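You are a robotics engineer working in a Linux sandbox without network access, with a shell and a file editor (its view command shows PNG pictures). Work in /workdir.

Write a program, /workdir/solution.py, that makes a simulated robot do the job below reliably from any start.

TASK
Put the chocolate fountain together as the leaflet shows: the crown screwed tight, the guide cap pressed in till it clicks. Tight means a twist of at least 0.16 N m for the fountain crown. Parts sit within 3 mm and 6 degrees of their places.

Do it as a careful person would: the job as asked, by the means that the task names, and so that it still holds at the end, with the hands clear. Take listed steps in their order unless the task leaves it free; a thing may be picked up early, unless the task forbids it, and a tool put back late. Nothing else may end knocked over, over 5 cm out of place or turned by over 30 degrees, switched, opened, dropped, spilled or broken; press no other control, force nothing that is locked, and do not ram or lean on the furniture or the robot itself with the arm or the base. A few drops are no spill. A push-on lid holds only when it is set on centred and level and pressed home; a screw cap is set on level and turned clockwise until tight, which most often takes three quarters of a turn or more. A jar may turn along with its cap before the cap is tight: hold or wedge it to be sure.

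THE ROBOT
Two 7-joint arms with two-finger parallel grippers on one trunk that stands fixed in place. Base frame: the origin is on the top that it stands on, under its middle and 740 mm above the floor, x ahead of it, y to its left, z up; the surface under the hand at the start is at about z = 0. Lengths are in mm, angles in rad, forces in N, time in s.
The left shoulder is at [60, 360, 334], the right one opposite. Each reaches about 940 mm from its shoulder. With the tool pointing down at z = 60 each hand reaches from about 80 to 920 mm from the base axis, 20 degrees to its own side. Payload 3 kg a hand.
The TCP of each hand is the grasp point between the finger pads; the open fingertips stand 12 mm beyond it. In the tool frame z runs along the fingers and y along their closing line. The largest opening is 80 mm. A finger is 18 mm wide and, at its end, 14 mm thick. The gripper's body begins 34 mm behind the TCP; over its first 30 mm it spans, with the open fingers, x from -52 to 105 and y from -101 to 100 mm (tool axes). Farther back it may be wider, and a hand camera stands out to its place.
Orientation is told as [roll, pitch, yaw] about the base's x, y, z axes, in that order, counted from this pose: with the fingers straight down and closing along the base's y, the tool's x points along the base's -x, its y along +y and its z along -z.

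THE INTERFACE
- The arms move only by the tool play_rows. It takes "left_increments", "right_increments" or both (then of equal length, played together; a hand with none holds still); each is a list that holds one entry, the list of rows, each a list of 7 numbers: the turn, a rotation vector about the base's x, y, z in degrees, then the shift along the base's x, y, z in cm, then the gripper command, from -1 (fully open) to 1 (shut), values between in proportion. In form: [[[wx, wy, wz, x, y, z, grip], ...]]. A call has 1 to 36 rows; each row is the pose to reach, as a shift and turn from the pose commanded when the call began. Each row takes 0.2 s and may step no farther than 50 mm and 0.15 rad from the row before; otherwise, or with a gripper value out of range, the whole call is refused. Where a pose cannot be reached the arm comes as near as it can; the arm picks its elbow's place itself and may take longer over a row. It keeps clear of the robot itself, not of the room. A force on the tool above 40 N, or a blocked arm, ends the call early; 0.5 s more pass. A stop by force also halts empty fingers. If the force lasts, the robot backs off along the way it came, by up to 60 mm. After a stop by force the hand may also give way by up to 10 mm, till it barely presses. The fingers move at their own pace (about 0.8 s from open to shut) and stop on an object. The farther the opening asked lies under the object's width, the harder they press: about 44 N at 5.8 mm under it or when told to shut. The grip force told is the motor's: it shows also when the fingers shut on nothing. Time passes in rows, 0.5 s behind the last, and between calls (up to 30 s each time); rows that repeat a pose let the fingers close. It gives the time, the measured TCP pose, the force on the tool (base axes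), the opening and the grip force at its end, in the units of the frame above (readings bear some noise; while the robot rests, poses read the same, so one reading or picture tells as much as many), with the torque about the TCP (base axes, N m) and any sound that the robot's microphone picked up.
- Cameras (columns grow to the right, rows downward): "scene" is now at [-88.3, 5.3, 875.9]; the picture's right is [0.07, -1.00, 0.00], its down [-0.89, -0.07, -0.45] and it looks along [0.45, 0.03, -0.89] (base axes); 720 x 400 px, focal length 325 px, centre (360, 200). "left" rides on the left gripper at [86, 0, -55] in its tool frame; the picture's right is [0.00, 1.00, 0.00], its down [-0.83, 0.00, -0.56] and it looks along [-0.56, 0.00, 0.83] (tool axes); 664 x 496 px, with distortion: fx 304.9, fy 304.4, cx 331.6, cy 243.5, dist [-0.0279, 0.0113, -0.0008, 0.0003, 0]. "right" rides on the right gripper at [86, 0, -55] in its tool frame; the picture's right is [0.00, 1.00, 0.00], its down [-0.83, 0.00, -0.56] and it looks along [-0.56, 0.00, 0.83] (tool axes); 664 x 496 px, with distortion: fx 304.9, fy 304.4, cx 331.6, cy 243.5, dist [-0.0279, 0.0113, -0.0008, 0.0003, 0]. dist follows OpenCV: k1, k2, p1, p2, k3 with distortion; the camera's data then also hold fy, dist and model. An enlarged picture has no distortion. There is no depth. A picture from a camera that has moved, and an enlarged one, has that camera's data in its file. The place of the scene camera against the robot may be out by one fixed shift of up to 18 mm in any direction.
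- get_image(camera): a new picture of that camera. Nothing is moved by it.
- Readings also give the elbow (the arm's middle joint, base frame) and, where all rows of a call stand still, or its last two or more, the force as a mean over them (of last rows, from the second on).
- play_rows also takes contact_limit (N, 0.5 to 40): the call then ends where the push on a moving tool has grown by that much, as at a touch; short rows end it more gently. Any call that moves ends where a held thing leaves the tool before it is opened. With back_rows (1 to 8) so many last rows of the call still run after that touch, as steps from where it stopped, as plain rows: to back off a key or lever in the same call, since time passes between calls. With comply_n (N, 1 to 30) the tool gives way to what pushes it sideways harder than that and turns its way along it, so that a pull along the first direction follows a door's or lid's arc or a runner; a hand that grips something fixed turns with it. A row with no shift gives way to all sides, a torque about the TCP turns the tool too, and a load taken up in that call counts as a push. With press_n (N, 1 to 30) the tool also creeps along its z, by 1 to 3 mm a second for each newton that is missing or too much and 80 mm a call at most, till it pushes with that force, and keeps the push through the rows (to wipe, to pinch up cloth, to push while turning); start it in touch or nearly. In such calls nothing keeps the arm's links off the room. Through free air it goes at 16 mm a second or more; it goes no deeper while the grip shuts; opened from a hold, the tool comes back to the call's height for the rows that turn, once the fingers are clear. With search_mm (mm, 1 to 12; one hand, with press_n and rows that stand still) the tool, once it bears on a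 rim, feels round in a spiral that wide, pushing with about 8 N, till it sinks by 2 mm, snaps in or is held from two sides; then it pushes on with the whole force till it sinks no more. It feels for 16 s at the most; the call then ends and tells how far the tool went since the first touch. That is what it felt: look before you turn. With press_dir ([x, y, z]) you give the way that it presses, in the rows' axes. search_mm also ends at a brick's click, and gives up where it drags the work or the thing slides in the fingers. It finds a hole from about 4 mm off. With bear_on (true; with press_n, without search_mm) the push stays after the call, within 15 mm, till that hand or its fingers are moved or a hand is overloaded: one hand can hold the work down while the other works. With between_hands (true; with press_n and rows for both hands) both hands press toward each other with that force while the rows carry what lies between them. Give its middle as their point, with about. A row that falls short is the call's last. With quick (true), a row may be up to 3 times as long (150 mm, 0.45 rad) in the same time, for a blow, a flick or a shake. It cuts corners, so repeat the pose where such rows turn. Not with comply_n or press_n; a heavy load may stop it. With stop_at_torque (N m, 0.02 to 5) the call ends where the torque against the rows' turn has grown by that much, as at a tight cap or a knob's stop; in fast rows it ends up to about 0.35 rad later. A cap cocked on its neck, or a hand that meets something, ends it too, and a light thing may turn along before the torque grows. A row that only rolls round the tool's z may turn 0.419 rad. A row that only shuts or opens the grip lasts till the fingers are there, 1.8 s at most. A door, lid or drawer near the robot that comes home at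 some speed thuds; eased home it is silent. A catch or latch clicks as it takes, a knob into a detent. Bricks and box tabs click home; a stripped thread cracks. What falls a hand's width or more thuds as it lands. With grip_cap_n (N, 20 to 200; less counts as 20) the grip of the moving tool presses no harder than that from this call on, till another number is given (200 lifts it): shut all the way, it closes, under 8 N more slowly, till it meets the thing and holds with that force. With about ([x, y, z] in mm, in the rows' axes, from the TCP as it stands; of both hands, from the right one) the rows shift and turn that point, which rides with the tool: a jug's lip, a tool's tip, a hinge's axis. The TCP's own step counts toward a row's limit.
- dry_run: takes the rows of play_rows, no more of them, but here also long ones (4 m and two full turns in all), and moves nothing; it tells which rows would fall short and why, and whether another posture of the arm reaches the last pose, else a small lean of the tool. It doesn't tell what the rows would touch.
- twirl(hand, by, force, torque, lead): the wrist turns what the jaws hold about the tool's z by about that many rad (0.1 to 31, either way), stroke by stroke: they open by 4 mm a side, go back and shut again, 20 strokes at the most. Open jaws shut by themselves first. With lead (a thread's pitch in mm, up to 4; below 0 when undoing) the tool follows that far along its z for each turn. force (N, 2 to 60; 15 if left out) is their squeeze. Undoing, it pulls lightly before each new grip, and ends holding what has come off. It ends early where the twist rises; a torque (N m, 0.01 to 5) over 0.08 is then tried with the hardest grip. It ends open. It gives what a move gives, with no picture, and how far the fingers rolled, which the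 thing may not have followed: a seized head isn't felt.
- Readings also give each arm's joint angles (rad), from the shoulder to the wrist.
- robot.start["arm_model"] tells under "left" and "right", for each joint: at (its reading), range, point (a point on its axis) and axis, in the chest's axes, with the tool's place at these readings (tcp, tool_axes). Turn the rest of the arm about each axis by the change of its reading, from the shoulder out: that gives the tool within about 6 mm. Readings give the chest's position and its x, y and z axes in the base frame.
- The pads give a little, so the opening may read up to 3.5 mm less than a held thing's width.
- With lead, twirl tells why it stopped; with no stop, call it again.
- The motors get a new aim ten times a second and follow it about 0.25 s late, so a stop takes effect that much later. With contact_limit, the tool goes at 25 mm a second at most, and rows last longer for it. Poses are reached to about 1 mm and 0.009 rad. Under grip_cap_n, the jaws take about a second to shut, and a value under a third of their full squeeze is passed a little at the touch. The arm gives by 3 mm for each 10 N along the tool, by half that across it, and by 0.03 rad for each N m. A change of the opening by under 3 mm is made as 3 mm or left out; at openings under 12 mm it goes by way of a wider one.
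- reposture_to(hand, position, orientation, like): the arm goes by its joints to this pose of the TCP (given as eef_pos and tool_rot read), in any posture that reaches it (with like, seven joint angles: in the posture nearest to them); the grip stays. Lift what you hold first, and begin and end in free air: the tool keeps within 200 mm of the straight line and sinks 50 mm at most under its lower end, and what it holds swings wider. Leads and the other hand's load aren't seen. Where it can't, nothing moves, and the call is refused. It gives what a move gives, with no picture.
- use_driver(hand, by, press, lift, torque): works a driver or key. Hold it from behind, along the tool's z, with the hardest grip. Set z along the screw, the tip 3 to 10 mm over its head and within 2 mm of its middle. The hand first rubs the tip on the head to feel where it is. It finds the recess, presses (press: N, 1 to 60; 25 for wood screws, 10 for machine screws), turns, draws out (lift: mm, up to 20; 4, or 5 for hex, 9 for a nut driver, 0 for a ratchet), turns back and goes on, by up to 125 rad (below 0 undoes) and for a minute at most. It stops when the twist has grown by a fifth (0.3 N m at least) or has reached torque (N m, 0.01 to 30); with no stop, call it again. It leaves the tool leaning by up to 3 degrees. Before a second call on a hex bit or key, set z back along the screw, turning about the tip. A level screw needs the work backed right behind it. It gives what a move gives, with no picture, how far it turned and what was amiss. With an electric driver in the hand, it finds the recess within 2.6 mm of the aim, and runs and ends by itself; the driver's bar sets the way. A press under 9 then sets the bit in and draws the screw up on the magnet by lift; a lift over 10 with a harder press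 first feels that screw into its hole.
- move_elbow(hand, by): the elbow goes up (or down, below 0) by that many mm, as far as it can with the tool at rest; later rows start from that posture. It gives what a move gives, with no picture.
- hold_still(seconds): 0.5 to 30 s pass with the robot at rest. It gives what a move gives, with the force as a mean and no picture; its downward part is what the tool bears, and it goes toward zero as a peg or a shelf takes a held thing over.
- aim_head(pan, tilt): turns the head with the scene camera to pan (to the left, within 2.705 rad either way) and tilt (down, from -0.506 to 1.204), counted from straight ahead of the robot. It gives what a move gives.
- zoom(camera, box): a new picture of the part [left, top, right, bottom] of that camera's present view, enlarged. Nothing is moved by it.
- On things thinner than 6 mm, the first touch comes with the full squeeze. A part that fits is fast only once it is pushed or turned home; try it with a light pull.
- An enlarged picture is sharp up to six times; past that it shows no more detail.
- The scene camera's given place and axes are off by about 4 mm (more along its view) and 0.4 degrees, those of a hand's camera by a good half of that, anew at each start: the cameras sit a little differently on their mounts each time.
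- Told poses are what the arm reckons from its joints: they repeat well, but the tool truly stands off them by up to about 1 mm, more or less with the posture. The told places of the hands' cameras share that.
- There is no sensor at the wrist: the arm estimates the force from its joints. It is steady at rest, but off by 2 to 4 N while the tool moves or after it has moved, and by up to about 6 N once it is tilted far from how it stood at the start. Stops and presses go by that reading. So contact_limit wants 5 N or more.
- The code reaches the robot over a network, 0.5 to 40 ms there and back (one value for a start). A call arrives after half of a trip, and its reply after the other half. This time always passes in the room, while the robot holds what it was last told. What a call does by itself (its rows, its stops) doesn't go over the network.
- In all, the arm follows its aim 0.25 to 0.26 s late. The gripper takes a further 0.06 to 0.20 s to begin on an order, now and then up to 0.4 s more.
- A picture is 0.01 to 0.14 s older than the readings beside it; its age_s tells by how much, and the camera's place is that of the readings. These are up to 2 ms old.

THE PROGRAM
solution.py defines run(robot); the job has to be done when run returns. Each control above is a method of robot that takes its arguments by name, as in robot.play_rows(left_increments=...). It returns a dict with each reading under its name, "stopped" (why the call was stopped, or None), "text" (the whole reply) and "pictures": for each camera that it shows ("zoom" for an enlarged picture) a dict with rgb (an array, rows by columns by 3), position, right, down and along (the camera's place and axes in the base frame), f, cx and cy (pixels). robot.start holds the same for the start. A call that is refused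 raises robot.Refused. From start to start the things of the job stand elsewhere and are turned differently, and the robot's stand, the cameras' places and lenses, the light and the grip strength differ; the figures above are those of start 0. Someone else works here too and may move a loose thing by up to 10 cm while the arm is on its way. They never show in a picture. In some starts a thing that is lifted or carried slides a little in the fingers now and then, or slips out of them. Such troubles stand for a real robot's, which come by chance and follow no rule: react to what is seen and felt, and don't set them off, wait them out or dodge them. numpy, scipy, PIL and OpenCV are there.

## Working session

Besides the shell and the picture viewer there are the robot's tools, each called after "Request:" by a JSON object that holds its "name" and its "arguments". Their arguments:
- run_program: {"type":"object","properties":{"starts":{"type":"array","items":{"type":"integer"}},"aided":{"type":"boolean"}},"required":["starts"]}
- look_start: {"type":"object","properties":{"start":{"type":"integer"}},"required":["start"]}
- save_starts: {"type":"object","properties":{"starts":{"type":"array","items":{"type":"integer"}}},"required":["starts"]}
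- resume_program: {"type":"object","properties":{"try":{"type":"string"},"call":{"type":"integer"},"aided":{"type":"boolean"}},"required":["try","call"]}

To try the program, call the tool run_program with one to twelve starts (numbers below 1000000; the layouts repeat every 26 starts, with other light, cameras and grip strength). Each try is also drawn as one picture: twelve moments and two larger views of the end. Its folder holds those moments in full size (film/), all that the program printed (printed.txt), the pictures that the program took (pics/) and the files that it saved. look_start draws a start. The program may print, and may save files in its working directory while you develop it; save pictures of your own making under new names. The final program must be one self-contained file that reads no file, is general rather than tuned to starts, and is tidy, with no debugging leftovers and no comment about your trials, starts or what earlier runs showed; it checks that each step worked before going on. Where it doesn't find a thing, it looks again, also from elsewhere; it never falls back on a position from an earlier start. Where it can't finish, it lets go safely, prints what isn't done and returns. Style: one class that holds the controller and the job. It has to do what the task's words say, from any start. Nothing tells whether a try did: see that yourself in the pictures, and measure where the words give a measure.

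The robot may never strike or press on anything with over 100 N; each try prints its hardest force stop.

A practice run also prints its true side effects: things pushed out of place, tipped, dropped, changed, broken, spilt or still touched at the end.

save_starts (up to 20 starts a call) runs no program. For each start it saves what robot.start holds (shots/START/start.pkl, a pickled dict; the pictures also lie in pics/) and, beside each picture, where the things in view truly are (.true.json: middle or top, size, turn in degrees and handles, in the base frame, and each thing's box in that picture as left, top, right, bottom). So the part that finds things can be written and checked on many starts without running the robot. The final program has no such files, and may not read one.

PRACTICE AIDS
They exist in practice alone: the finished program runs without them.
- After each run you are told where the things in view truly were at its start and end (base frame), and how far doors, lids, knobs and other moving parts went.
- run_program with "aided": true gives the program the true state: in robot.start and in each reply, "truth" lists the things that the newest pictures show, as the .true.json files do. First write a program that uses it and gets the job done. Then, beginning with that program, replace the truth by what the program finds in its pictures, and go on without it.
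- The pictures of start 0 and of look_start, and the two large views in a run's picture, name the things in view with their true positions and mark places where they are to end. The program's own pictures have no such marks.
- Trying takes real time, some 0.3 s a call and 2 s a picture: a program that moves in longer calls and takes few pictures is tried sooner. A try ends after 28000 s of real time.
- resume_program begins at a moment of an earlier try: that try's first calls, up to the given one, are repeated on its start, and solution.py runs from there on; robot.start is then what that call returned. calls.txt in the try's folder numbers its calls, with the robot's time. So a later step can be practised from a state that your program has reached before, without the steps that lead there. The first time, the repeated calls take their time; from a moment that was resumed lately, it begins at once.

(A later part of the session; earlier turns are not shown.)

```bash
cd /workdir; sed -n 1,330p src/e_job.py
```

```text
# ---------------------------------------------------------------- the controller and the job

class FountainBuilder:
    """One arm works at a time while the other waits at the side. A setback raises RuntimeError."""

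    def __init__(self, robot):
        self.robot, self.readings, self.lens = robot, dict(robot.start), {}
        self.arms = [Record(name=name, side=side, opening=80, lens_error=None,
                            shoulder=np.add(robot.start["chest position"], robot.start["arm_model"][name]["point"][0]))
                     for name, side in (("left", 1), ("right", -1))]
        for self.arm in self.arms:
            self.learn_lens(self.arm.name, robot.start, self.tool())
        self.fountain = Record(shape=BASE, pose=None, seen=False, exact=False)
        self.parts = [Record(shape=shape, pose=None, seen=False, exact=False, grip=grip, width=width, seat=seat,
                             play=play) for shape, grip, width, seat, play in STEPS]
        self.fixtures, self.board, self.held, self.hold = [], None, None, None

    # ------------------------------------------------------------ the job

    def run(self):
        finish = {SMALL.name: self.seat_tiers, CROWN.name: self.tighten_crown, CAP.name: self.press_cap}
        try:
            self.persist(self.survey)
            self.persist(self.measure_base)
            while self.parts:
                part = self.parts[0]
                self.persist(self.install, part)
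                if part.shape.name in finish:
                    self.persist(finish[part.shape.name], part, tries=3)
                self.fountain.shape = stacked(self.fountain.shape, part.shape, part.seat)
                self.parts.pop(0)
            self.persist(self.park)
            print("The fountain is together: the crown is tight and the cap has clicked.")
        except (RuntimeError, self.robot.Refused) as trouble:
            print(f"Stopped: {trouble}. Not done:", ", ".join(part.shape.name for part in self.parts) or "parking")
            self.let_go()

    def persist(self, action, *arguments, tries=6):
        for left in reversed(range(tries)):
            try:
                return action(*arguments)
            except RuntimeError as trouble:
                if not left:
                    raise
                print(f"Trying again: {trouble}.")
                self.back_off()

    def back_off(self):
        """Rises clear of the work, with the part if it is still in the fingers."""
        if not self.held:
            self.set_opening(min(80, self.gap() + 14))
        rise = self.fountain.shape.height + 50 + (self.held.grip if self.held else TIP) - self.tool()[2, 3]
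        self.follow([moved(self.tool(), Z * max(rise, 0))], 15)

    def let_go(self):
        for action in (self.back_off, self.set_aside, self.park):
            try:
                if self.held or action != self.set_aside:
                    action()
            except (RuntimeError, self.robot.Refused) as trouble:
                print(f"While letting go: {trouble}.")

    def install(self, part):
        if not self.held and not self.near_seat(part):
            self.take(part)
            if angle(self.hold[:3, 2], -Z) > 0.15 or not self.serves(self.arm, part):
                self.set_aside()
                self.take(part)
        if self.held:
            self.insert(part)
        self.check_seated(part, part.play + 2.5)

    def near_seat(self, part):
        return part.seen and np.linalg.norm((part.pose - self.fountain.pose)[:2, 3]) < 40

    # ------------------------------------------------------------ taking and setting down

    def take(self, part):
        self.locate(part)
        arm, grasp = self.plan_grasp(part, self.arms)
        self.use(arm)
        top = apply(part.pose, Z * part.shape.height)
        self.travel(self.viewpoint(top, top[2] + 45, 0, roll_of(arm, grasp)), part.width + 18)
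        self.inspect(part)
        grasp = self.plan_grasp(part, [arm])[1]
        self.travel(moved(grasp, (part.shape.height - part.grip + 22) * part.pose[:3, 2]))
        if self.feel_way(grasp) > 3:
            raise RuntimeError(f"the hand met something on its way to the {part.shape.name}")
        self.set_opening(0)
        if not -5 < self.gap() - part.width < 2.5:
            raise RuntimeError(f"the fingers did not close on the {part.shape.name}")
        hold = np.linalg.inv(self.tool()) @ part.pose
        self.held, self.hold = part, moved(hold, -Y * apply(hold, Z * part.grip)[1])
        self.move([moved(self.tool(), 30 * Z)], 8)
        if part.shape is AUGER and len(self.fixtures) == 1:
            self.fixtures.append((PEG, part.pose))

    def plan_grasp(self, part, arms):
        """The arm and tool pose that take the part with room to spare and with the least detour."""
        options = []
        for arm in arms:
            for lean in (0, -0.25, 0.25, -0.5, 0.5) if part.shape.height < 50 else (0,):
                detour = 5 * (lean != 0 or not self.serves(arm, part)) + 4 * abs(lean) + 0.3 * (arm is not self.arm)
                detour += self.effort(arm, part.pose[:3, 3])
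                for roll in np.linspace(-2.4, 2.4, 33):
                    tool = stance(arm, part.pose, part.grip + 6 * abs(lean), roll, lean)
                    room = self.room(arm, tool, part.width + 18, part) if strain(arm, tool) < 2.4 else 0
                    if room > 2:
                        options.append((self.awkwardness(arm, tool, room) + detour, arm, tool))
        if not options:
            part.seen = False
            raise RuntimeError(f"no hand can get at the {part.shape.name}")
        return min(options, key=lambda option: option[0])[1:]

    @staticmethod
    def effort(arm, place):
        """The strain of working at a place on the board and over it."""
        return sum(strain(arm, stance(arm, pose(place), height, 0)) for height in (30, 260))

    def serves(self, arm, part):
        """Whether an arm reaches high enough over the fountain to fit the part."""
        return strain(arm, stance(arm, self.fountain.pose, self.fountain.shape.height + part.grip + 25, 0)) < 1.5

    def set_aside(self):
        """Stands the held part on a free spot of the board from where it is easy to take and fit."""
        part, corner = self.held, np.array([365, 125]) - self.held.shape.radius
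        spots = apply(self.board, box((*-corner, 0), (*corner, 0), 25))
        low, high = (np.minimum(self.from_things(spots + rise * Z), self.from_trunk(spots + rise * Z))
                     for rise in (0, part.grip + PALM + 10))
        effort = {arm.name: np.array([self.effort(arm, spot) for spot in spots]) for arm in self.arms}
        cost = (np.maximum(part.shape.radius + 35 - low, 0) / 3 + np.maximum(110 - high, 0) / 15
                + np.min([effort[arm.name] + 9 * (not self.serves(arm, part)) for arm in self.arms], axis=0)
                + effort[self.arm.name] + np.linalg.norm(spots - self.tool()[:3, 3], axis=1) / 1000)
        plans = [(cost[k], *self.plan_setting(pose(spots[k]), 16), pose(spots[k])) for k in np.argsort(cost)[:30]]
        tool, spot = min(plans, key=lambda plan: plan[0] + plan[1])[2:]
        self.travel(moved(tool, 40 * Z))
        self.inspect_hold()
        if self.feel_way(moved(self.tool_for(spot), -4 * Z)) > 9:
            raise RuntimeError(f"the spot for the {part.shape.name} is not free")
        self.release()

    def plan_setting(self, place, ways):
        """The cost and tool pose of the easiest way to hold the part at a place, turned about its axis."""
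        options = []
        for yaw in np.arange(ways) * 2 * np.pi / ways:
            tool = place @ pose(turn=Z * yaw) @ np.linalg.inv(self.hold)
            options.append((self.awkwardness(self.arm, tool, self.room(self.arm, tool, self.held.width + 14)), tool))
        return min(options, key=lambda option: option[0])

    def awkwardness(self, arm, tool, room):
        turn = abs(roll_of(arm, tool) - roll_of(arm, self.tool(arm)))
        return strain(arm, tool) + 0.02 * max(0, 25 - room) ** 2 + 0.1 * turn

    def tool_for(self, place, keyed=False):
        """The tool pose, turned least from the present one, that puts the held part at a place."""
        yaw = heading((self.tool() @ self.hold)[:3, 0] @ place[:3, :3])
        return place @ pose(turn=Z * (yaw - keyed * wrap(yaw, np.pi / 2))) @ np.linalg.inv(self.hold)

    def release(self):
        """Takes the push off first, or a finger that still bears on the part would drag it along."""
        part = self.held
        part.pose = self.tool() @ self.hold
        axis = part.pose[:3, 2]
        push = self.readings[self.arm.name + "_force"] @ axis
        self.follow([moved(self.tool(), (GIVE * max(push, 0) + 0.5) * axis)])
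        self.held = None
        self.set_opening(part.width + 14)
        self.move([moved(self.tool(), (part.shape.height - part.grip + 30) * axis)], 15)

    # ------------------------------------------------------------ fitting

    def insert(self, part):
        """Lines the held part up over the fountain, lowers it as far as it goes and lets go."""
        top = self.fountain.shape.height
        above = top + (25 if part.shape.keyed else 12)
        self.aim(part, above)
        axis = self.fountain.pose[:3, 2]
        tool = self.tool_for(self.fountain.pose @ pose(Z * part.seat), part.shape.keyed)
        self.move([moved(tool, (height - part.seat) * axis) for height in (above, top + 3)], 25)
        self.settle(moved(tool, (top + 3 - part.seat) * axis))
        # The palm must stay over the auger's tip, so the lower rings slide the last of their way down the tube.
        lowest = max(-2, top + 3 - PALM - self.height_of(tool))
        goal, allowed = moved(tool, lowest * axis), max(0, part.play - lowest) + 2
        if self.feel_way(goal) > allowed and self.coax(part, goal) > allowed:
            raise RuntimeError(f"the {part.shape.name} did not go on")
        self.release()

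    def aim(self, part, above):
        """Holds the part beside the fountain's top and measures both with the same camera."""
        for _ in range(3):
            if not self.fountain.exact:
                self.measure_base()
            tool = self.plan_setting(self.fountain.pose @ pose(Z * above), 4 if part.shape.keyed else 24)[1]
            beside = [moved(tool, side * (part.shape.radius + 28) * tool[:3, 1]) for side in (-1, 1)]
            self.travel(min(beside, key=lambda option: strain(self.arm, option)))
            if self.inspect_top():
                return self.inspect_hold()
        raise RuntimeError("the fountain's top can't be made out")

    def coax(self, part, goal):
        """Pushes lightly while turning a keyed part to and fro, or while feeling round with a plain one."""
        start, axis = self.tool(), self.fountain.pose[:3, 2]
        if part.shape.keyed:
            for yaw in np.radians([3, -3, 6, -6, 9, -9, 12, -12]):
                sunk = self.height_of(start) - self.height_of(self.tool())
                if sunk < 4:
                    self.follow([moved(start, -sunk * axis, yaw * axis, self.fountain.pose[:3, 3])], rest=3, press_n=6)
        else:
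            self.follow([start], rest=3, press_n=8, search_mm=3)
        return self.feel_way(moved(self.tool(), (self.height_of(goal) - self.height_of(self.tool())) * axis))

    def height_of(self, where):
        """Height over the fountain's foot, along its axis."""
        return (where - self.fountain.pose)[:3, 3] @ self.fountain.pose[:3, 2]

    def check_seated(self, part, tolerance):
        self.inspect_seat(part)
        if self.rise(part) > tolerance:
            raise RuntimeError(f"the {part.shape.name} sits {self.rise(part):.0f} mm too high")
        if part.shape.keyed:
            self.fountain.pose = self.fountain.pose @ pose(turn=Z * heading(part.pose[:3, 0] @ self.fountain.pose[:3, :3]))

    def rise(self, part):
        return self.height_of(part.pose) - part.seat

    def wring(self, height, opening, force, **limit):
        """Presses the fingertips on what is at this height and turns it clockwise by one stroke.

        Returns the height at the stroke's end and how far it turned.
        """
        axis = self.fountain.pose[:3, 2]
        over = stance(self.arm, self.fountain.pose, height + TIP + 8, roll_of(self.arm, self.tool()))
        if self.arm.opening != opening:
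            self.travel(moved(over, 20 * axis), opening)
            self.move([over], 8)
        start = stance(self.arm, self.fountain.pose, height + TIP + 3, self.arm.side * STROKE / 2)
        self.spin(self.arm.side * (roll_of(self.arm, start) - roll_of(self.arm, self.tool())))
        self.settle(start)
        self.follow([self.tool()], rest=4, press_n=force)
        if force > 20:
            drift = np.cross(axis, np.cross((self.tool() - start)[:3, 3], axis))
            self.follow([moved(self.tool(), -1.5 * drift)], press_n=force)
        self.spin(-STROKE, press_n=force, **limit)
        height, push = self.height_of(self.tool()) - TIP, self.readings[self.arm.name + "_force"] @ axis
        turn = self.arm.side * (roll_of(self.arm, start) - roll_of(self.arm, self.tool()))
        self.follow([moved(self.tool(), (GIVE * max(push, 0) + 5) * axis)])
        return height, turn

    def seat_tiers(self, part):
        """The upper tiers can catch on their spacers; turning the top one under a push settles both."""
        for force in (9, 9, 14):
            if self.rise(part) > 1.2:
                height = self.height_of(part.pose) + 15
                for _ in range(2):
                    height = self.wring(height, 44, force)[0]
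                self.move([moved(self.tool(), 45 * self.fountain.pose[:3, 2])], 15)
                self.inspect_seat(part)
        if self.rise(part) > 2.8:
            raise RuntimeError("the tiers do not settle")

    def tighten_crown(self, part):
        """The tube turns along unless it is pressed on the pan, so the last strokes push hard on the crown's rim."""
        height, tight = self.height_of(part.pose) + CROWN.height, False
        for _ in range(int(self.rise(part) / (THREAD_PITCH * STROKE / (2 * np.pi)) - 0.3)):
            height = self.wring(height, 36, 8)[0]
        height = self.wring(height, 36, 30)[0]
        for margin in (1.6, 1.6, 1.3, 1.3, 1.1):
            if not tight:
                height, turn = self.wring(height, 36, 30, stop_at_torque=margin * TIGHT)
                tight = turn < 1.5
        self.move([moved(self.tool(), 30 * self.fountain.pose[:3, 2])], 15)
        self.check_seated(part, 1.5)
        if not tight:
            raise RuntimeError("the crown does not get tight")

    def press_cap(self, part):
        """Pushes on the cap's knob with the shut fingertips, ever harder, till it clicks."""
        axis = self.fountain.pose[:3, 2]
        touch = stance(self.arm, self.fountain.pose, part.seat + CAP.height + TIP, roll_of(self.arm, self.tool()))
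        self.set_opening(0)
        self.travel(moved(touch, 12 * axis))
        self.feel_way(moved(touch, -3 * axis))
        clicked = "snap" in self.readings["text"]
        for force, deeper in ((18, 0), (30, 0), (None, 3), (None, 7)):
            if not clicked:
                self.follow([moved(self.tool(), -deeper * axis)], rest=5, **({"press_n": force} if force else {}))
                clicked = "snap" in self.readings["text"]
        self.follow([moved(self.tool(), 45 * axis)], 15)
        self.check_seated(part, 1.5)
        if not clicked:
            raise RuntimeError("the cap did not click")

    # ------------------------------------------------------------ finding things

    def survey(self):
        """With both arms out of the way, the head camera finds the board, the leaflet and the parts."""
        for self.arm in self.arms:
            self.park()
        self.call("aim_head", pan=0.0, tilt=1.05)
        self.learn_lens("scene", self.call("get_image", camera="scene"), pose())
        view = self.look((400, 0, 0), 450, "scene")
        guesses = [pose((450, 0, BOARD_TOP), Z * yaw) for yaw in np.arange(0, np.pi, 0.025)]
        board = search([view], BOARD, guesses, grid(240, 7), (10, 0.1, 0.001, 0.03), cropped=False)
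        if board.match < 0.5:
            raise RuntimeError("the board can't be seen")
        view.known.append((BOARD, board.pose))
        guesses = [pose((300, 0, 0), Z * yaw) for yaw in np.arange(0, 2 * np.pi, 0.05)]
        leaflet = search([view], LEAFLET, guesses, grid(400, 7), (10, 0.1, 0.001, 0.05), cropped=False)
        self.board, self.fixtures = board.pose, [(LEAFLET, leaflet.pose)]
        self.take_stock([self.look(place, 215, "scene") for place in self.stations()], self.board_places(), 0.5)
        for part in self.parts:
            if not part.seen and self.fountain.seen:  # most likely the base hides it
                part.pose = moved(pose(self.fountain.pose[:3, 3]), 120 * unit(self.fountain.pose[:3, 3] * (1, 1, 0)))

    def measure_base(self):
        self.locate(self.fountain)
        height = max(210, self.fountain.shape.height + 60 + (self.held.grip if self.held else 0))
        self.travel(self.viewpoint(self.fountain.pose[:3, 3], height, 40 if self.held else 0))
        self.inspect(self.fountain)

    def stations(self):
        return apply(self.board, [(along, 0, 0) for along in (-290, 0, 290)])

    def board_places(self):
        return apply(self.board, box((-400, -160, 0), (400, 160, 0), 81))

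    def take_stock(self, views, places, enough):
        """Finds what the views should show: first where it was, then upright or leaning at these places."""
        loose = sorted(self.loose(), key=lambda part: PLAINEST_FIRST.index(part.shape.name))
        wanted = [thing for thing in [self.fountain] + loose
```

```bash
cd /workdir; sed -n 331,640p src/e_job.py
```

```text
                  if not thing.seen or min(off_centre(view, thing.pose[:3, 3]) for view in views) < 0.85]
        for stage, needed in enumerate((0.55, 0.7, enough)):
            for thing in [thing for thing in wanted if thing.seen or stage]:
                shape = thing.shape
                if stage:
                    guesses = upright(shape, places) + (leaning(shape, places) if stage == 2 else [])
                    fit = search(views, shape, guesses, grid(50, 2.5), (5, 3, 0.02 * stage ** 2, 0.3), cropped=False)
                else:
                    fit = search(views, shape, spun(shape, [thing.pose]), grid(25, 2.5), (5, 3, 0.02, 0.3), cropped=False)
                thing.seen = fit.quality > needed
                if thing.seen:
                    wanted = [other for other in wanted if other is not thing]
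                    if not thing.exact or np.linalg.norm((fit.pose - thing.pose)[:2, 3]) > 6:
                        thing.pose, thing.exact = fit.pose, False
                    for view in views:
                        view.known.append((shape, fit.pose))
                        view.solids.append((shape, fit.pose))

    def locate(self, thing):
        """Looks from above where the thing was; failing that, over the whole board, from two sides."""
        if thing.pose is not None:
            place = thing.pose[:3, 3]
            self.take_stock([self.overlook(place, 0.8 if thing.seen else -1.2)], place + grid(80, 80), 0.66)
        for roll in (0.8, -1.2):
            if not thing.seen:
                self.take_stock([self.overlook(place, roll) for place in self.stations()], self.board_places(), 0.58)
        if not thing.seen:
            raise RuntimeError(f"the {thing.shape.name} can't be found")

    def overlook(self, place, roll):
        if not self.held:
            self.use(min(self.arms, key=lambda arm: self.effort(arm, place) + 0.3 * (arm is not self.arm)))
        self.travel(self.viewpoint(place, 310 + (self.held.grip if self.held else 0), 60, roll))
        return self.look(place, 190)

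    def viewpoint(self, place, height, back, roll=0.8):
        """A pose in easy reach from which the hand's camera sees a place."""
        options = []
        for turn in roll + np.linspace(-3, 3, 13):
            for further in (0, 50, 100, 150):
                tool = stance(self.arm, pose((*place[:2], 0)), height, turn) @ pose(X * (back + further))
                tight = max(0, 30 - self.room(self.arm, tool, 80)) / 5
                options.append((3 * strain(self.arm, tool) + tight + abs(turn - roll) + further / 50, tool))
        return min(options, key=lambda option: option[0])[1]

    def calibrate(self):
        """Seen from three sides, a part seems to shift by the error in the camera's given place."""
        def worth(thing):
            awkward = strain(self.arm, stance(self.arm, thing.pose, 210, 0)) > 1 or thing.pose[2, 2] < 0.9995
            return thing.shape.radius - 100 * awkward

        mark = max((thing for thing in [self.fountain] + self.loose() if thing.seen), key=worth)
        rates, places = [], []
        for roll in (1.6, 0, -1.6):
            self.travel(stance(self.arm, pose(mark.pose[:3, 3]), max(165, mark.shape.height + 60), roll), 80)
            self.inspect(mark, 25, (-5, 0, 5))
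            rates.append(np.hstack([np.eye(3)[:, :2], self.tool()[:3, :3]]))
            places.append(mark.pose[:3, 3] - BOARD_TOP * Z)
        solution, misfit = np.linalg.lstsq(np.vstack(rates), np.hstack(places), rcond=None)[:2]
        if misfit[0] > 6:
            raise RuntimeError(f"the {mark.shape.name} did not keep still")
        self.arm.lens_error, mark.pose[:3, 3] = solution[2:], (*solution[:2], BOARD_TOP)

    # ------------------------------------------------------------ measuring things

    def close_ups(self, thing, where, slack=10):
        """A view of the whole thing and, for the auger, a closer one of its flight's end."""
        shape = thing.shape
        views = [self.look(apply(where, Z * shape.height / 2), np.hypot(shape.radius, shape.height / 2) + slack)]
        if shape is AUGER:
            views.append(self.look(apply(where, Z * (shape.height - 20)), 18 + slack))
        for view in views:
            view.solids += self.solids(thing)
        return views

    def inspect(self, thing, slack=10, rises=(0,)):
        """Measures a thing that stands under the hand."""
        shape, doubt, shifts = thing.shape, (3, 3, 0.1, 0.2), grid(slack, 1.5)
        views, place = self.close_ups(thing, thing.pose, slack), [thing.pose[:3, 3]]
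        fit = measure(views, shape, spun(shape, [moved(thing.pose, rise * Z) for rise in rises]), shifts, doubt)
        if fit.match < 0.75:
            other = measure(views, shape, upright(shape, place) + leaning(shape, place), shifts, doubt)
            fit = max(fit, other, key=lambda fit: fit.match)
        thing.seen = thing.exact = fit.match > 0.55
        if not thing.seen:
            raise RuntimeError(f"the {shape.name} is not where it was")
        if angle(fit.pose[:3, 2], Z) < 0.04:
            level = moved(fit.pose, turn=swing(fit.pose[:3, 2], Z), about=apply(fit.pose, Z * shape.height / 2))
            fit = refine(views, shape, level, (1, 1, 1e-4, 0.1), 0.8)
        thing.pose = fit.pose

    def inspect_hold(self):
        """Measures how the held part sits in the fingers."""
        part, tool = self.held, self.tool()
        where, (across, closing, along) = tool @ self.hold, tool[:3, :3].T
        views = self.close_ups(part, where)
        fit = measure(views, part.shape, [where], grid(2, 1, across, along), (1, 1, 0.015, 0.1))
        if fit.match < 0.8:
            guesses = [moved(where, turn=closing * tip, about=tool[:3, 3]) for tip in np.linspace(-0.2, 0.2, 13)]
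            slid = measure(views, part.shape, guesses, grid(9, 1, across, along), (1, 1, 0.03, 0.1))
            fit = slid if slid.match > fit.match + 0.05 else fit
        if fit.match < 0.45:
            raise RuntimeError(f"the {part.shape.name} can't be made out in the fingers")
        self.hold = np.linalg.inv(tool) @ fit.pose

    def inspect_top(self):
        """Measures where the fountain's top is. Says whether it was there."""
        fountain, axis = self.fountain, self.fountain.pose[:3, 2]
        view = self.look(apply(fountain.pose, Z * (fountain.shape.height - 12)), 28)
        view.solids.append((self.held.shape, self.tool() @ self.hold))
        fit = measure([view], fountain.shape, [fountain.pose], grid(6, 1), (2, 0.3, 1e-4, 0.1))
        fountain.seen = fountain.exact = fit.match > 0.5
        if fountain.seen:
            top = apply(fit.pose, Z * fountain.shape.height)
            where = moved(fit.pose, turn=swing(fit.pose[:3, 2], axis), about=top)
            fountain.pose = moved(where, -self.height_of(where) * axis)
        return fountain.seen

    def inspect_seat(self, part):
        """Measures a part that has been set on the fountain, from a second side if need be."""
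        axis, roll = self.fountain.pose[:3, 2], roll_of(self.arm, self.tool())
        seat = moved(part.pose, -self.rise(part) * axis)
        top = apply(self.fountain.pose, Z * max(part.seat + part.shape.height, self.fountain.shape.height))
        for turn in (roll, roll - np.copysign(1.5, roll)):
            self.travel(self.viewpoint(top, top[2] + 30, 30, turn), 80)
            fit = measure(self.close_ups(part, seat, 14), part.shape, [seat], np.arange(-3, 14, 0.7)[:, None] * axis,
                          (0.5, 2, 0.01, 0.1))
            part.seen = fit.match > 0.5 and np.linalg.norm(np.cross(fit.pose[:3, 3] - top, axis)) < 3.5
            if part.seen:
                part.pose = fit.pose
                return
        raise RuntimeError(f"the {part.shape.name} is not on its seat")

    def learn_lens(self, camera, reply, carrier):
        picture = reply["pictures"][camera]
        view = view_of(picture)
        mount = pose(view.eye)
        mount[:3, :3] = view.axes
        self.lens[camera] = Record(mount=np.linalg.inv(carrier) @ mount, focal=view.focal, centre=view.centre,
                                   size=np.array(view.rgb.shape[1::-1]))

    def look(self, place, radius, camera=None):
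        """An enlarged view of a ball, from the working hand's camera unless another is named."""
        lens, carrier = self.lens[camera or self.arm.name], pose() if camera else self.tool()
        local = apply(np.linalg.inv(carrier @ lens.mount), place)
        scale = lens.focal / max(local[2], 1)
        half = lens.size / 2 * np.clip(2 * radius * scale / lens.size[1], 1 / 6, 0.99)
        middle = np.clip(lens.centre + local[:2] * scale, half, lens.size - half)
        corners = np.hstack([middle - half, middle + half]).tolist()
        view = view_of(self.call("zoom", camera=camera or self.arm.name, box=corners)["pictures"]["zoom"])
        if not camera:
            view.solids += [(FINGER, carrier @ pose((0, side * (self.gap() / 2 + 8), -PALM))) for side in (-1, 1)]
            if self.arm.lens_error is not None:
                view.eye -= carrier[:3, :3] @ self.arm.lens_error
        return view

    # ------------------------------------------------------------ keeping clear

    def loose(self):
        return [part for part in self.parts if part is not self.held]

    def solids(self, but=None):
        return self.fixtures + [(thing.shape, thing.pose) for thing in [self.fountain] + self.loose()
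                                if thing.pose is not None and thing is not but]

    def room(self, arm, tool, opening, but=None, load=np.zeros((0, 3))):
        """The gap that the hand, the forearm and a load leave to everything else."""
        body, wrist = apply(tool, np.vstack([HAND, load])), wrist_of(arm, tool)
        fingers = apply(tool, [(x, side * (opening / 2 + y), z) for side in (-1, 1) for x in (-9, 9)
                               for y, z in ((0, 12), (14, 12), (26, -20))])
        elbow = (wrist + arm.shoulder) / 2 + 230 * Z
        points = np.vstack([body, fingers, wrist, wrist + (elbow - wrist) / 4])
        girth = np.repeat([0, 60], [len(points) - 2, 2])
        return min((self.from_things(points, but) - girth).min(), self.from_trunk(body).min(),
                   body[:, 2].min() - BOARD_TOP)

    def from_things(self, points, but=None):
        return np.min([np.full(len(points), 500)] + [distance(*solid, points) for solid in self.solids(but)], axis=0)

    def from_trunk(self, points):
        """Distance from the head's mast and from the pedestals, which widen into the shoulders."""
        girth = np.interp(points[:, 2], (180, 260), (108, 135))
        return np.min([np.hypot(*points[:, :2].T) - 45]
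                      + [np.hypot(*(points - arm.shoulder)[:, :2].T) - girth for arm in self.arms], axis=0)

    # ------------------------------------------------------------ moving

    def use(self, arm):
        for self.arm in self.arms:
            if self.arm is not arm:
                self.park()
        self.arm = arm
        if arm.lens_error is None and any(thing.seen for thing in [self.fountain] + self.loose()):
            self.calibrate()

    def park(self):
        """Swings the arm aside, and further round if the other may need the room at its shoulder."""
        arm = self.arm
        crowded = any(part.seen and np.linalg.norm((part.pose[:3, 3] - arm.shoulder)[:2]) < 280 for part in self.parts)
        bearing = 1.5 if crowded else 0.7
        if arm.side * heading(self.tool()[:3, 3] - arm.shoulder) < bearing - 0.1:
            self.travel(stance(arm, pose(arm.shoulder, Z * arm.side * bearing) @ pose(520 * X), 20, 0.8))

    def travel(self, goal, opening=None):
        """Goes to a pose by the lowest way that keeps clear of everything."""
        start, options = self.tool(), []
        load = apply(self.hold, self.held.shape.edges[::12, :3]) if self.held else np.zeros((0, 3))
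        self.arm.opening = opening or self.arm.opening
        for floor in np.arange(min(start[2, 3], goal[2, 3], 430), 440, 15):
            way = arc(self.arm, *(moved(end, Z * max(0, floor - end[2, 3])) for end in (start, goal)))
            out = [min(np.linalg.norm((tool - end)[:2, 3]) for end in (start, goal)) for tool in way]
            spare = min(self.room(self.arm, tool, max(self.gap(), self.arm.opening), load=load) - min(35, 8 + away / 3)
                        for tool, away in zip(way, out))
            options.append((spare, way))
            if spare > 0:
                break
        self.move(max(options, key=lambda option: option[0])[1] + [goal])

    def move(self, way, step=45):
        """A move through free air that has to arrive."""
        stopped = self.follow(way, step, rest=1)
        if stopped or np.linalg.norm((self.tool() - way[-1])[:3, 3]) > 10:
            raise RuntimeError(f"the {self.arm.name} hand did not get there ({stopped or 'out of reach'})")

    def settle(self, goal):
        for _ in range(2):
            if np.linalg.norm((self.tool() - goal)[:3, 3]) > 0.4 or np.linalg.norm(turn_between(self.tool(), goal)) > 0.005:
                self.follow([goal])

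    def feel_way(self, goal):
        """Moves slowly till the goal or a touch. Returns how much of the way is left."""
        left = np.inf
        while left > 2.5:
            before, stopped = left, self.follow([goal], 4.9, contact_limit=7)
            left = np.linalg.norm((self.tool() - goal)[:3, 3])
            if not stopped or before - left < 1.5:
                break
        return left

    def spin(self, yaw, **options):
        """Rolls the tool about its own axis, anticlockwise as seen from above."""
        start = self.tool()
        way = [start @ pose(turn=-Z * turn) for turn in np.linspace(0, yaw, 2 + int(abs(yaw) / 0.35))[1:]]
        stopped = self.follow(way, turn_step=0.4, rest=1, **options)
        if stopped and "torque grew" not in stopped:
            raise RuntimeError("the hand was stopped while turning")

    def follow(self, way, step=45, turn_step=0.14, rest=0, **options):
        """Plays a way of tool poses. Returns why it was stopped, if it was."""
        poses = [self.tool()]
        for goal in way:
            last = poses[-1]
            shift, turn = (goal - last)[:3, 3], turn_between(last, goal)
            count = 1 + int(max(np.linalg.norm(shift) / step, np.linalg.norm(turn) / turn_step))
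            poses += [moved(last, shift * share, turn * share) for share in np.arange(1, count + 1) / count]
        poses += poses[-1:] * rest
        for first in range(0, len(poses) - 1, 36):
            origin, grip = poses[first], 1 - self.arm.opening / 40
            rows = np.array([[*np.degrees(turn_between(origin, where)), *(where - origin)[:3, 3] / 10, grip]
                             for where in poses[first + 1:first + 37]])
            stopped = self.call("play_rows", **{self.arm.name + "_increments": [rows.tolist()]}, **options)["stopped"]
            if self.held and self.gap() < 0.7 * self.held.width:
                part, self.held = self.held, None
                part.pose, part.seen = pose((*self.tool()[:2, 3], BOARD_TOP)), False
                raise RuntimeError(f"the {part.shape.name} slipped out")
            if stopped:
                return stopped
        return None

    def set_opening(self, opening):
        self.arm.opening = opening
        self.follow([self.tool()])

    def call(self, name, **arguments):
        reply = getattr(self.robot, name)(**arguments)
        self.readings.update(reply)
        return reply

    def tool(self, arm=None):
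        name = (arm or self.arm).name
        turn = Rotation.from_euler("xyz", self.readings[name + "_tool_rot"]).as_rotvec()
        return pose(self.readings[name + "_eef_pos"], turn) @ DOWN

    def gap(self):
        return self.readings[self.arm.name + "_finger_gap"]


def run(robot):
    FountainBuilder(robot).run()
```

```bash
cd /workdir; cat dev/debug.py; echo ------; cat dev/mock.py; echo -----; cat dev/x5.py; echo ----
```

```text
import time as _time, json as _json
_Base=FountainBuilder
_print=print; _LOG=open('log.txt','w')
def print(*a):
    _print(*a,file=_LOG,flush=True)
    if str(a[0]).startswith(('Trying','Stopped','The f','END','While','COAX','!!')): _print(*a)
def _f(v,n=1): return '['+' '.join(('%.'+str(n)+'f')%x for x in v)+']'
class FountainBuilder(_Base):
    def __init__(s,robot):
        s.n=0; s.T={}; s.t0=_time.time(); s.views=[]; s.fits=[]
        _Base.__init__(s,robot)
    def call(s,name,**k):
        r=_Base.call(s,name,**k); s.n+=1
        if name=='play_rows' and r[s.arm.name+'_elbow'][2]<400: print('   LOW ELBOW #%d'%s.n,s.arm.name,r[s.arm.name+'_elbow'],r[s.arm.name+'_eef_pos'])
        if 'short' in r['text']: print('   SHORT #%d'%s.n,[l[:200] for l in r['text'].split('\n') if 'short' in l])
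        if r['stopped'] and 'grew' not in r['stopped'] and 'as much as was asked' not in r['stopped'] or 'thud' in r['text']: print('!! #%d'%s.n,(r['stopped'] or 'thud')[:160])
        if r.get('truth'):
            s.lastT=r['truth']
        extra=[l for l in r['text'].split('\n') if l.startswith('heard')]
        if name=='play_rows' and (r['stopped'] or extra or ('press_n' in k and len(list(k.values())[0][0])>6)):
            h=s.arm.name; print('   #%d'%s.n,{a:b for a,b in k.items() if 'incr' not in a},'pos',r[h+'_eef_pos'],'F',r[h+'_force'],'T',r[h+'_wrist_torque'],'gap',r[h+'_finger_gap'],('touch' if 'as much as was asked' in (r['stopped'] or '') else (r['stopped'] or '')[:200]),extra)
        return r
    def look(s,*a,**k):
        v=_Base.look(s,*a,**k); v.n=s.n; s.views.append(v); s.views=s.views[-4:]; return v
    def vs(s,tag,shape,where,height=None):
        key=shape.name.split()[-1] if 'tier' not in shape.name else shape.name
        if key=='fountain': key='base'; shape=BASE
        c=apply(where,Z*shape.height/2); out='%s #%d t%.0f %s %s tilt %.1f yaw %.1f m%s'%(tag,s.n,s.readings['time'],key,_f(where[:3,3]),np.degrees(angle(where[:3,2],Z)),np.degrees(heading(where[:3,0])),_f(_M[-1:],2))
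        L=[t for t in getattr(s,'lastT',[]) if key in t['name']]
        if L:
            t=min(L,key=lambda t:np.linalg.norm(c-t['centre'])); out+='  ERR %s tilt %.1f'%(_f(c-t['centre']),t['tilt'])
            if shape is BASE: out+=' TOP %s'%[_f((apply(where,Z*(t['centre'][2]-12))-t['centre'])[:2]) for t in s.lastT if 'tube' in t['name'] and np.linalg.norm((c-t['centre'])[:2])<30]
            if shape.keyed: out+=' yaw %.1f'%wrap(np.degrees(heading(where[:3,0]))-t['yaw']-(180 if shape.flight else 0),360 if shape.flight else 90)
        print(out)
    def take_stock(s,views,places,enough):
        _Base.take_stock(s,views,places,enough)
        print('stock #%d'%s.n,' '.join('%s%s%s'%(t.shape.name.split()[0 if 'tier' in t.shape.name else -1][:4],_f(t.pose[:2,3],0) if t.pose is not None else '',('' if t.seen else '?')+('T%.0f'%np.degrees(angle(t.pose[:3,2],Z)) if t.pose is not None and t.pose[2,2]<0.998 else '')) for t in [s.fountain]+s.parts),'real %.0f'%(_time.time()-s.t0))
    def inspect(s,thing,*a):
        try: _Base.inspect(s,thing,*a)
        finally: s.vs('inspect',thing.shape,thing.pose)
    def inspect_hold(s):
        before=s.hold
        try: _Base.inspect_hold(s)
        finally: s.vs('hold',s.held.shape,s.tool()@s.hold); print('    in hand',_f(s.hold[:3,3]),'was',_f(before[:3,3]),'axis',_f(np.degrees(s.hold[:2,2])),'gap',s.gap())
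    def inspect_top(s):
        r=_Base.inspect_top(s); s.vs('top',s.fountain.shape,s.fountain.pose); return r
    def inspect_seat(s,part):
        try: _Base.inspect_seat(s,part)
        finally:
            s.vs('seat %.1f'%s.rise(part),part.shape,part.pose)
            y={t['name']:t['yaw'] for t in getattr(s,'lastT',[])}
            if 'fountain crown' in y and 'riser tube' in y and part.shape is CROWN: print('   crown rel yaw %.0f'%((y['fountain crown']-y['riser tube'])%360))
    def calibrate(s):
        _Base.calibrate(s); print('lens error',s.arm.name,_f(s.arm.lens_error,2))
    def plan_grasp(s,part,arms):
        h,t=_Base.plan_grasp(s,part,arms)
        if len(arms)==1: print('grasp',h.name,'roll %.1f'%roll_of(h,t),'lean %.2f'%angle(-t[:3,2],part.pose[:3,2]),'room %.0f'%s.room(h,t,part.width+18,part),'strain %.1f'%strain(h,t),'elbow',s.readings[h.name+'_elbow'],'q',_f(s.readings[h.name+'_joint angles'],1))
        return h,t
    def wring(s,*a,**k):
        r=_Base.wring(s,*a,**k); print('   wring',_f(a),k,'->',_f(r)); return r
    def coax(s,part,goal):
        print('COAX at %.1f above goal'%(s.height_of(s.tool())-s.height_of(goal))); r=_Base.coax(s,part,goal); print('   left %.1f'%r); return r
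    def release(s):
        print('release #%d at %.1f over seat'%(s.n,s.height_of(s.tool()@s.hold)-s.held.seat),'F',s.readings[s.arm.name+'_force']); _Base.release(s)
    def run(s):
        try: _Base.run(s)
        finally: print('END #%d t%.0f real %.0f'%(s.n,s.readings['time'],_time.time()-s.t0))
_M=[0]; _measure=measure
def measure(*a):
    r=_measure(*a); _M.append(r.match); return r
------
# kinematic stand-in: checks row limits, reach, clearance, sim time on all layouts
import pickle,sys,json,glob
exec(''.join(open(f'/workdir/src/{n}.py').read() for n in ('a_geometry','b_shapes','c_parts','d_vision','e_job')))
from scipy.spatial.transform import Rotation
def truth(s):
    T={}
    for f in glob.glob(f'/workdir/shots/{s%26}/pics/*.true.json'):
        for t in json.load(open(f))['things']: T[(t['name'],tuple(t['centre']))]=t
    return list(T.values())
class Fake:
    class Refused(Exception): pass
    def __init__(s,n): s.start=pickle.load(open(f'/workdir/shots/{n}/start.pkl','rb')); s.t=0; s.worst=(99,''); s.strain=(0,''); s.calls=0
    def play_rows(s,contact_limit=None,press_n=None,stop_at_torque=None,**k):
        b=s.b; (key,(rows,)),=k.items(); h=b.arm.name; assert key.startswith(h) and len(rows)<=36; rows=rows[:1] if stop_at_torque else rows
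        T0=last=b.tool(); s.calls+=1; s.t+=0.5+0.2*len(rows)
        for r in rows:
            T=moved(T0,np.array(r[3:6])*10,np.radians(r[:3])); w=turn_between(last,T); d=np.linalg.norm((T-last)[:3,3])
            assert d<=50 and (np.linalg.norm(w)<=0.15 or (d<1e-6 and np.linalg.norm(w)<0.419)),(d,w)
            st=strain(b.arm,T); s.strain=max(s.strain,(round(st,1),b.parts[0].shape.name if b.parts else '',h,tuple(T[:3,3].round())))
            if b.board is not None and b.parts and np.linalg.norm((T-b.fountain.pose)[:2,3])>35:
                load=apply(b.hold,b.held.shape.edges[::12,:3]) if b.held and T[2,3]-b.held.grip>45 else np.zeros((0,3))
                s.worst=min(s.worst,(round(b.room(b.arm,T,b.gap(),b.parts[0],load)),b.parts[0].shape.name,h,tuple(T[:3,3].round())))
            last=T
        gap=(1-rows[-1][6])*40
        if gap==0 and b.parts: gap=b.parts[0].width
        R=Rotation.from_matrix(last[:3,:3]@DOWN[:3,:3].T).as_euler('xyz')
        return {'stopped':None,'text':'snap',h+'_eef_pos':last[:3,3],h+'_tool_rot':R,h+'_finger_gap':gap,h+'_force':[0,0,0]}
class Mock(FountainBuilder):
    def survey(s):
        for s.arm in s.arms: s.park()
        T=truth(s.n); B=[t for t in T if 'board' in t['name']][0]; s.board=pose((*B['centre'][:2],12),Z*np.radians(B['yaw']))
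        L=[t for t in T if 'leaflet' in t['name']]
        s.fixtures=[(LEAFLET,pose((*L[0]['centre'][:2],0),Z*np.radians(L[0]['yaw'])) if L else s.board@pose((0,280,-12)))]
        for th in [s.fountain]+s.parts:
            t=[t for t in T if th.shape.name in t['name'] and t['size'][0]<200][0]; T.remove(t)
            u=apply(np.linalg.inv(s.board),t['centre']); out=s.board[:3,:3]@(X*np.sign(u[0]) if abs(u[0])-390>abs(u[1])-150 else Y*np.sign(u[1]))
            P=pose(t['centre'],np.cross(Z,out)*np.radians(t['tilt']))@pose(-Z*th.shape.height/2,Z*np.radians(t['yaw']))
            if t['tilt']<2: P[2,3]=12
            th.pose,th.seen=P,True
    def look(s,*a): s.pics+=1
    def take_stock(s,*a): pass
    def inspect(s,t,*a): s.pics+=1; t.exact=True
    def inspect_hold(s): s.pics+=1
    def inspect_top(s): s.pics+=1; return True
    def calibrate(s):
        FountainBuilder.calibrate(s); s.arm.lens_error=np.zeros(3)
    def close_ups(s,part,where,slack): s.pics+=1; s.ret=where if part.shape is not CROWN or s.cr else moved(where,6*Z); s.cr|=part.shape is CROWN; return s
    def take(s,part):
        FountainBuilder.take(s,part); s.log.append(s.arm.name[0].upper()+('%.0f'%(10*angle(s.hold[:3,2],-Z)) if angle(s.hold[:3,2],-Z)>0.1 else '')+('!%.0f'%r if (r:=s.room(s.arm,moved(s.tool(),-30*Z),part.width+18))<14 else ''))
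    def set_aside(s): FountainBuilder.set_aside(s); s.log.append('>'+str(s.parts[0].pose[:2,3].round().astype(int)))
def measure(b,*a): return Record(pose=b.ret,match=1)
for n in map(int,sys.argv[1:]):
    f=Fake(n); b=Mock(f); f.b=b; b.n=n; b.pics=0; b.log=[]; b.cr=False; b.width=0
    import io,contextlib; o=io.StringIO()
    with contextlib.redirect_stdout(o): b.run()
    print(n,'t%.0f'%f.t,' '.join(b.log),'| room',*f.worst[:3],[int(x) for x in f.worst[3]],'| strain',*f.strain[:3],[int(x) for x in f.strain[3]],'' if 'together' in o.getvalue() and 'again' not in o.getvalue() else o.getvalue()[:300])
-----

# scratch: drop parts in mid-carry and take pictures of them
import json as _j
class Drops(FountainBuilder):
    def truths(s,key):
        return [t for t in s.lastT if key in t['name']]
    def look(s,*a,**k):
        v=FountainBuilder.look(s,*a,**k); s.pics.append(dict(n=s.n,tag=s.tag,truth=s.lastT,tool=s.tool().tolist(),arm=s.arm.name,gap=s.gap())); _j.dump(s.pics,open('pics.json','w')); return v
    def key(s,shape): return shape.name.split()[-1] if 'tier' not in shape.name else shape.name
    def run(s):
        s.pics=[]; s.tag='survey'; s.survey(); rng=np.random.default_rng(int(s.readings['left_eef_pos'][0]*10+s.fountain.pose[0,3]*10))
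        s.measure_base(); s.tag='coupling'
        s.look(s.fountain.pose[:3,3],400)
        T=s.truths('coupling')
        if T:
            c=T[0]['centre']; s.parts[0].pose=pose((c[0],c[1],12),Z*np.radians(T[0]['yaw'])); s.parts[0].seen=True
            for roll in (0.8,-1.2): s.overlook(s.parts[0].pose[:3,3],roll)
        for k in (0,1,2,4,8,9,7):
            part=s.parts[k]; key=s.key(part.shape)
            try:
                s.tag='take '+key
                arm,grasp=s.plan_grasp(part,s.arms); s.use(arm)
                s.locate=lambda thing:None
                s.take(part)
                goal=s.plan_setting(s.fountain.pose@pose(Z*(110 if k<2 else 240)),8)[1]; goal=moved(goal,(part.shape.radius+28)*goal[:3,1])
                ways=[]; s.move=lambda way,step=45: ways.append(way); s.travel(goal); del s.move
                poses=[s.tool()]
                for g in ways[0]:
                    last=poses[-1]; sh,tu=(g-last)[:3,3],turn_between(last,g); n=1+int(max(np.linalg.norm(sh)/45,np.linalg.norm(tu)/0.14))
                    poses+=[moved(last,sh*x,tu*x) for x in np.arange(1,n+1)/n]
                poses=poses[:36]; at=int(rng.uniform(0.15,0.85)*len(poses)); o=poses[0]
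                rows=[[*np.degrees(turn_between(o,w)),*(w-o)[:3,3]/10,1 if i<at else -1] for i,w in enumerate(poses[1:])]
                s.call('play_rows',**{s.arm.name+'_increments':[np.array(rows).tolist()]}); s.held=None; s.arm.opening=80
                frm=poses[min(at+1,len(poses)-1)][:3,3]
                s.tag='over '+key; part.seen=False; part.pose=pose((*frm[:2],12)); s.overlook(frm,0.8)
                T=s.truths(key)
                if not T: print('!! lost',key,_f(frm,0)); continue
                t=min(T,key=lambda t:np.linalg.norm(np.array(t['centre'])[:2]-frm[:2])); c=np.array(t['centre'],float)
                print('!! drop',key,'row %d/%d'%(at,len(poses)),'from',_f(frm,0),'->',t['centre'],'tilt',t['tilt'],'yaw',t['yaw'],'r from base %.0f'%np.linalg.norm((c-s.fountain.pose[:3,3])[:2]))
                part.pose=pose((c[0],c[1],12))
                if t['tilt']>5:
                    s.tag='close '+key; s.travel(s.viewpoint(c,140 if k not in(1,2) else 190,0,0)); s.look(c,np.hypot(part.shape.radius,part.shape.height/2)+12)
            except RuntimeError as e:
                print('!!',key,e); s.held=None; s.back_off()
        s.tag='stations'
        for p in s.stations(): s.overlook(p,0.8)
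        s.park(); s.tag='tiles'; s.look((400,0,0),450,'scene')
        for p in s.stations(): s.look(p,215,'scene')
        print('END #%d t%.0f real %.0f'%(s.n,s.readings['time'],_time.time()-s.t0))
def run(robot): Drops(robot).run()
----
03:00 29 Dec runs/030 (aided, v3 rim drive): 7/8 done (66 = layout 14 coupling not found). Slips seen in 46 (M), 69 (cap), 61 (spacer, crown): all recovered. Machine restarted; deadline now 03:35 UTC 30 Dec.
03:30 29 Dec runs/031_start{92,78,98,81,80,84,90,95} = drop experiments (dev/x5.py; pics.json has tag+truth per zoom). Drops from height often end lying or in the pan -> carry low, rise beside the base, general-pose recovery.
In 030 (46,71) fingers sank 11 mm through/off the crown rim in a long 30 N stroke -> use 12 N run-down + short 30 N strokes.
```

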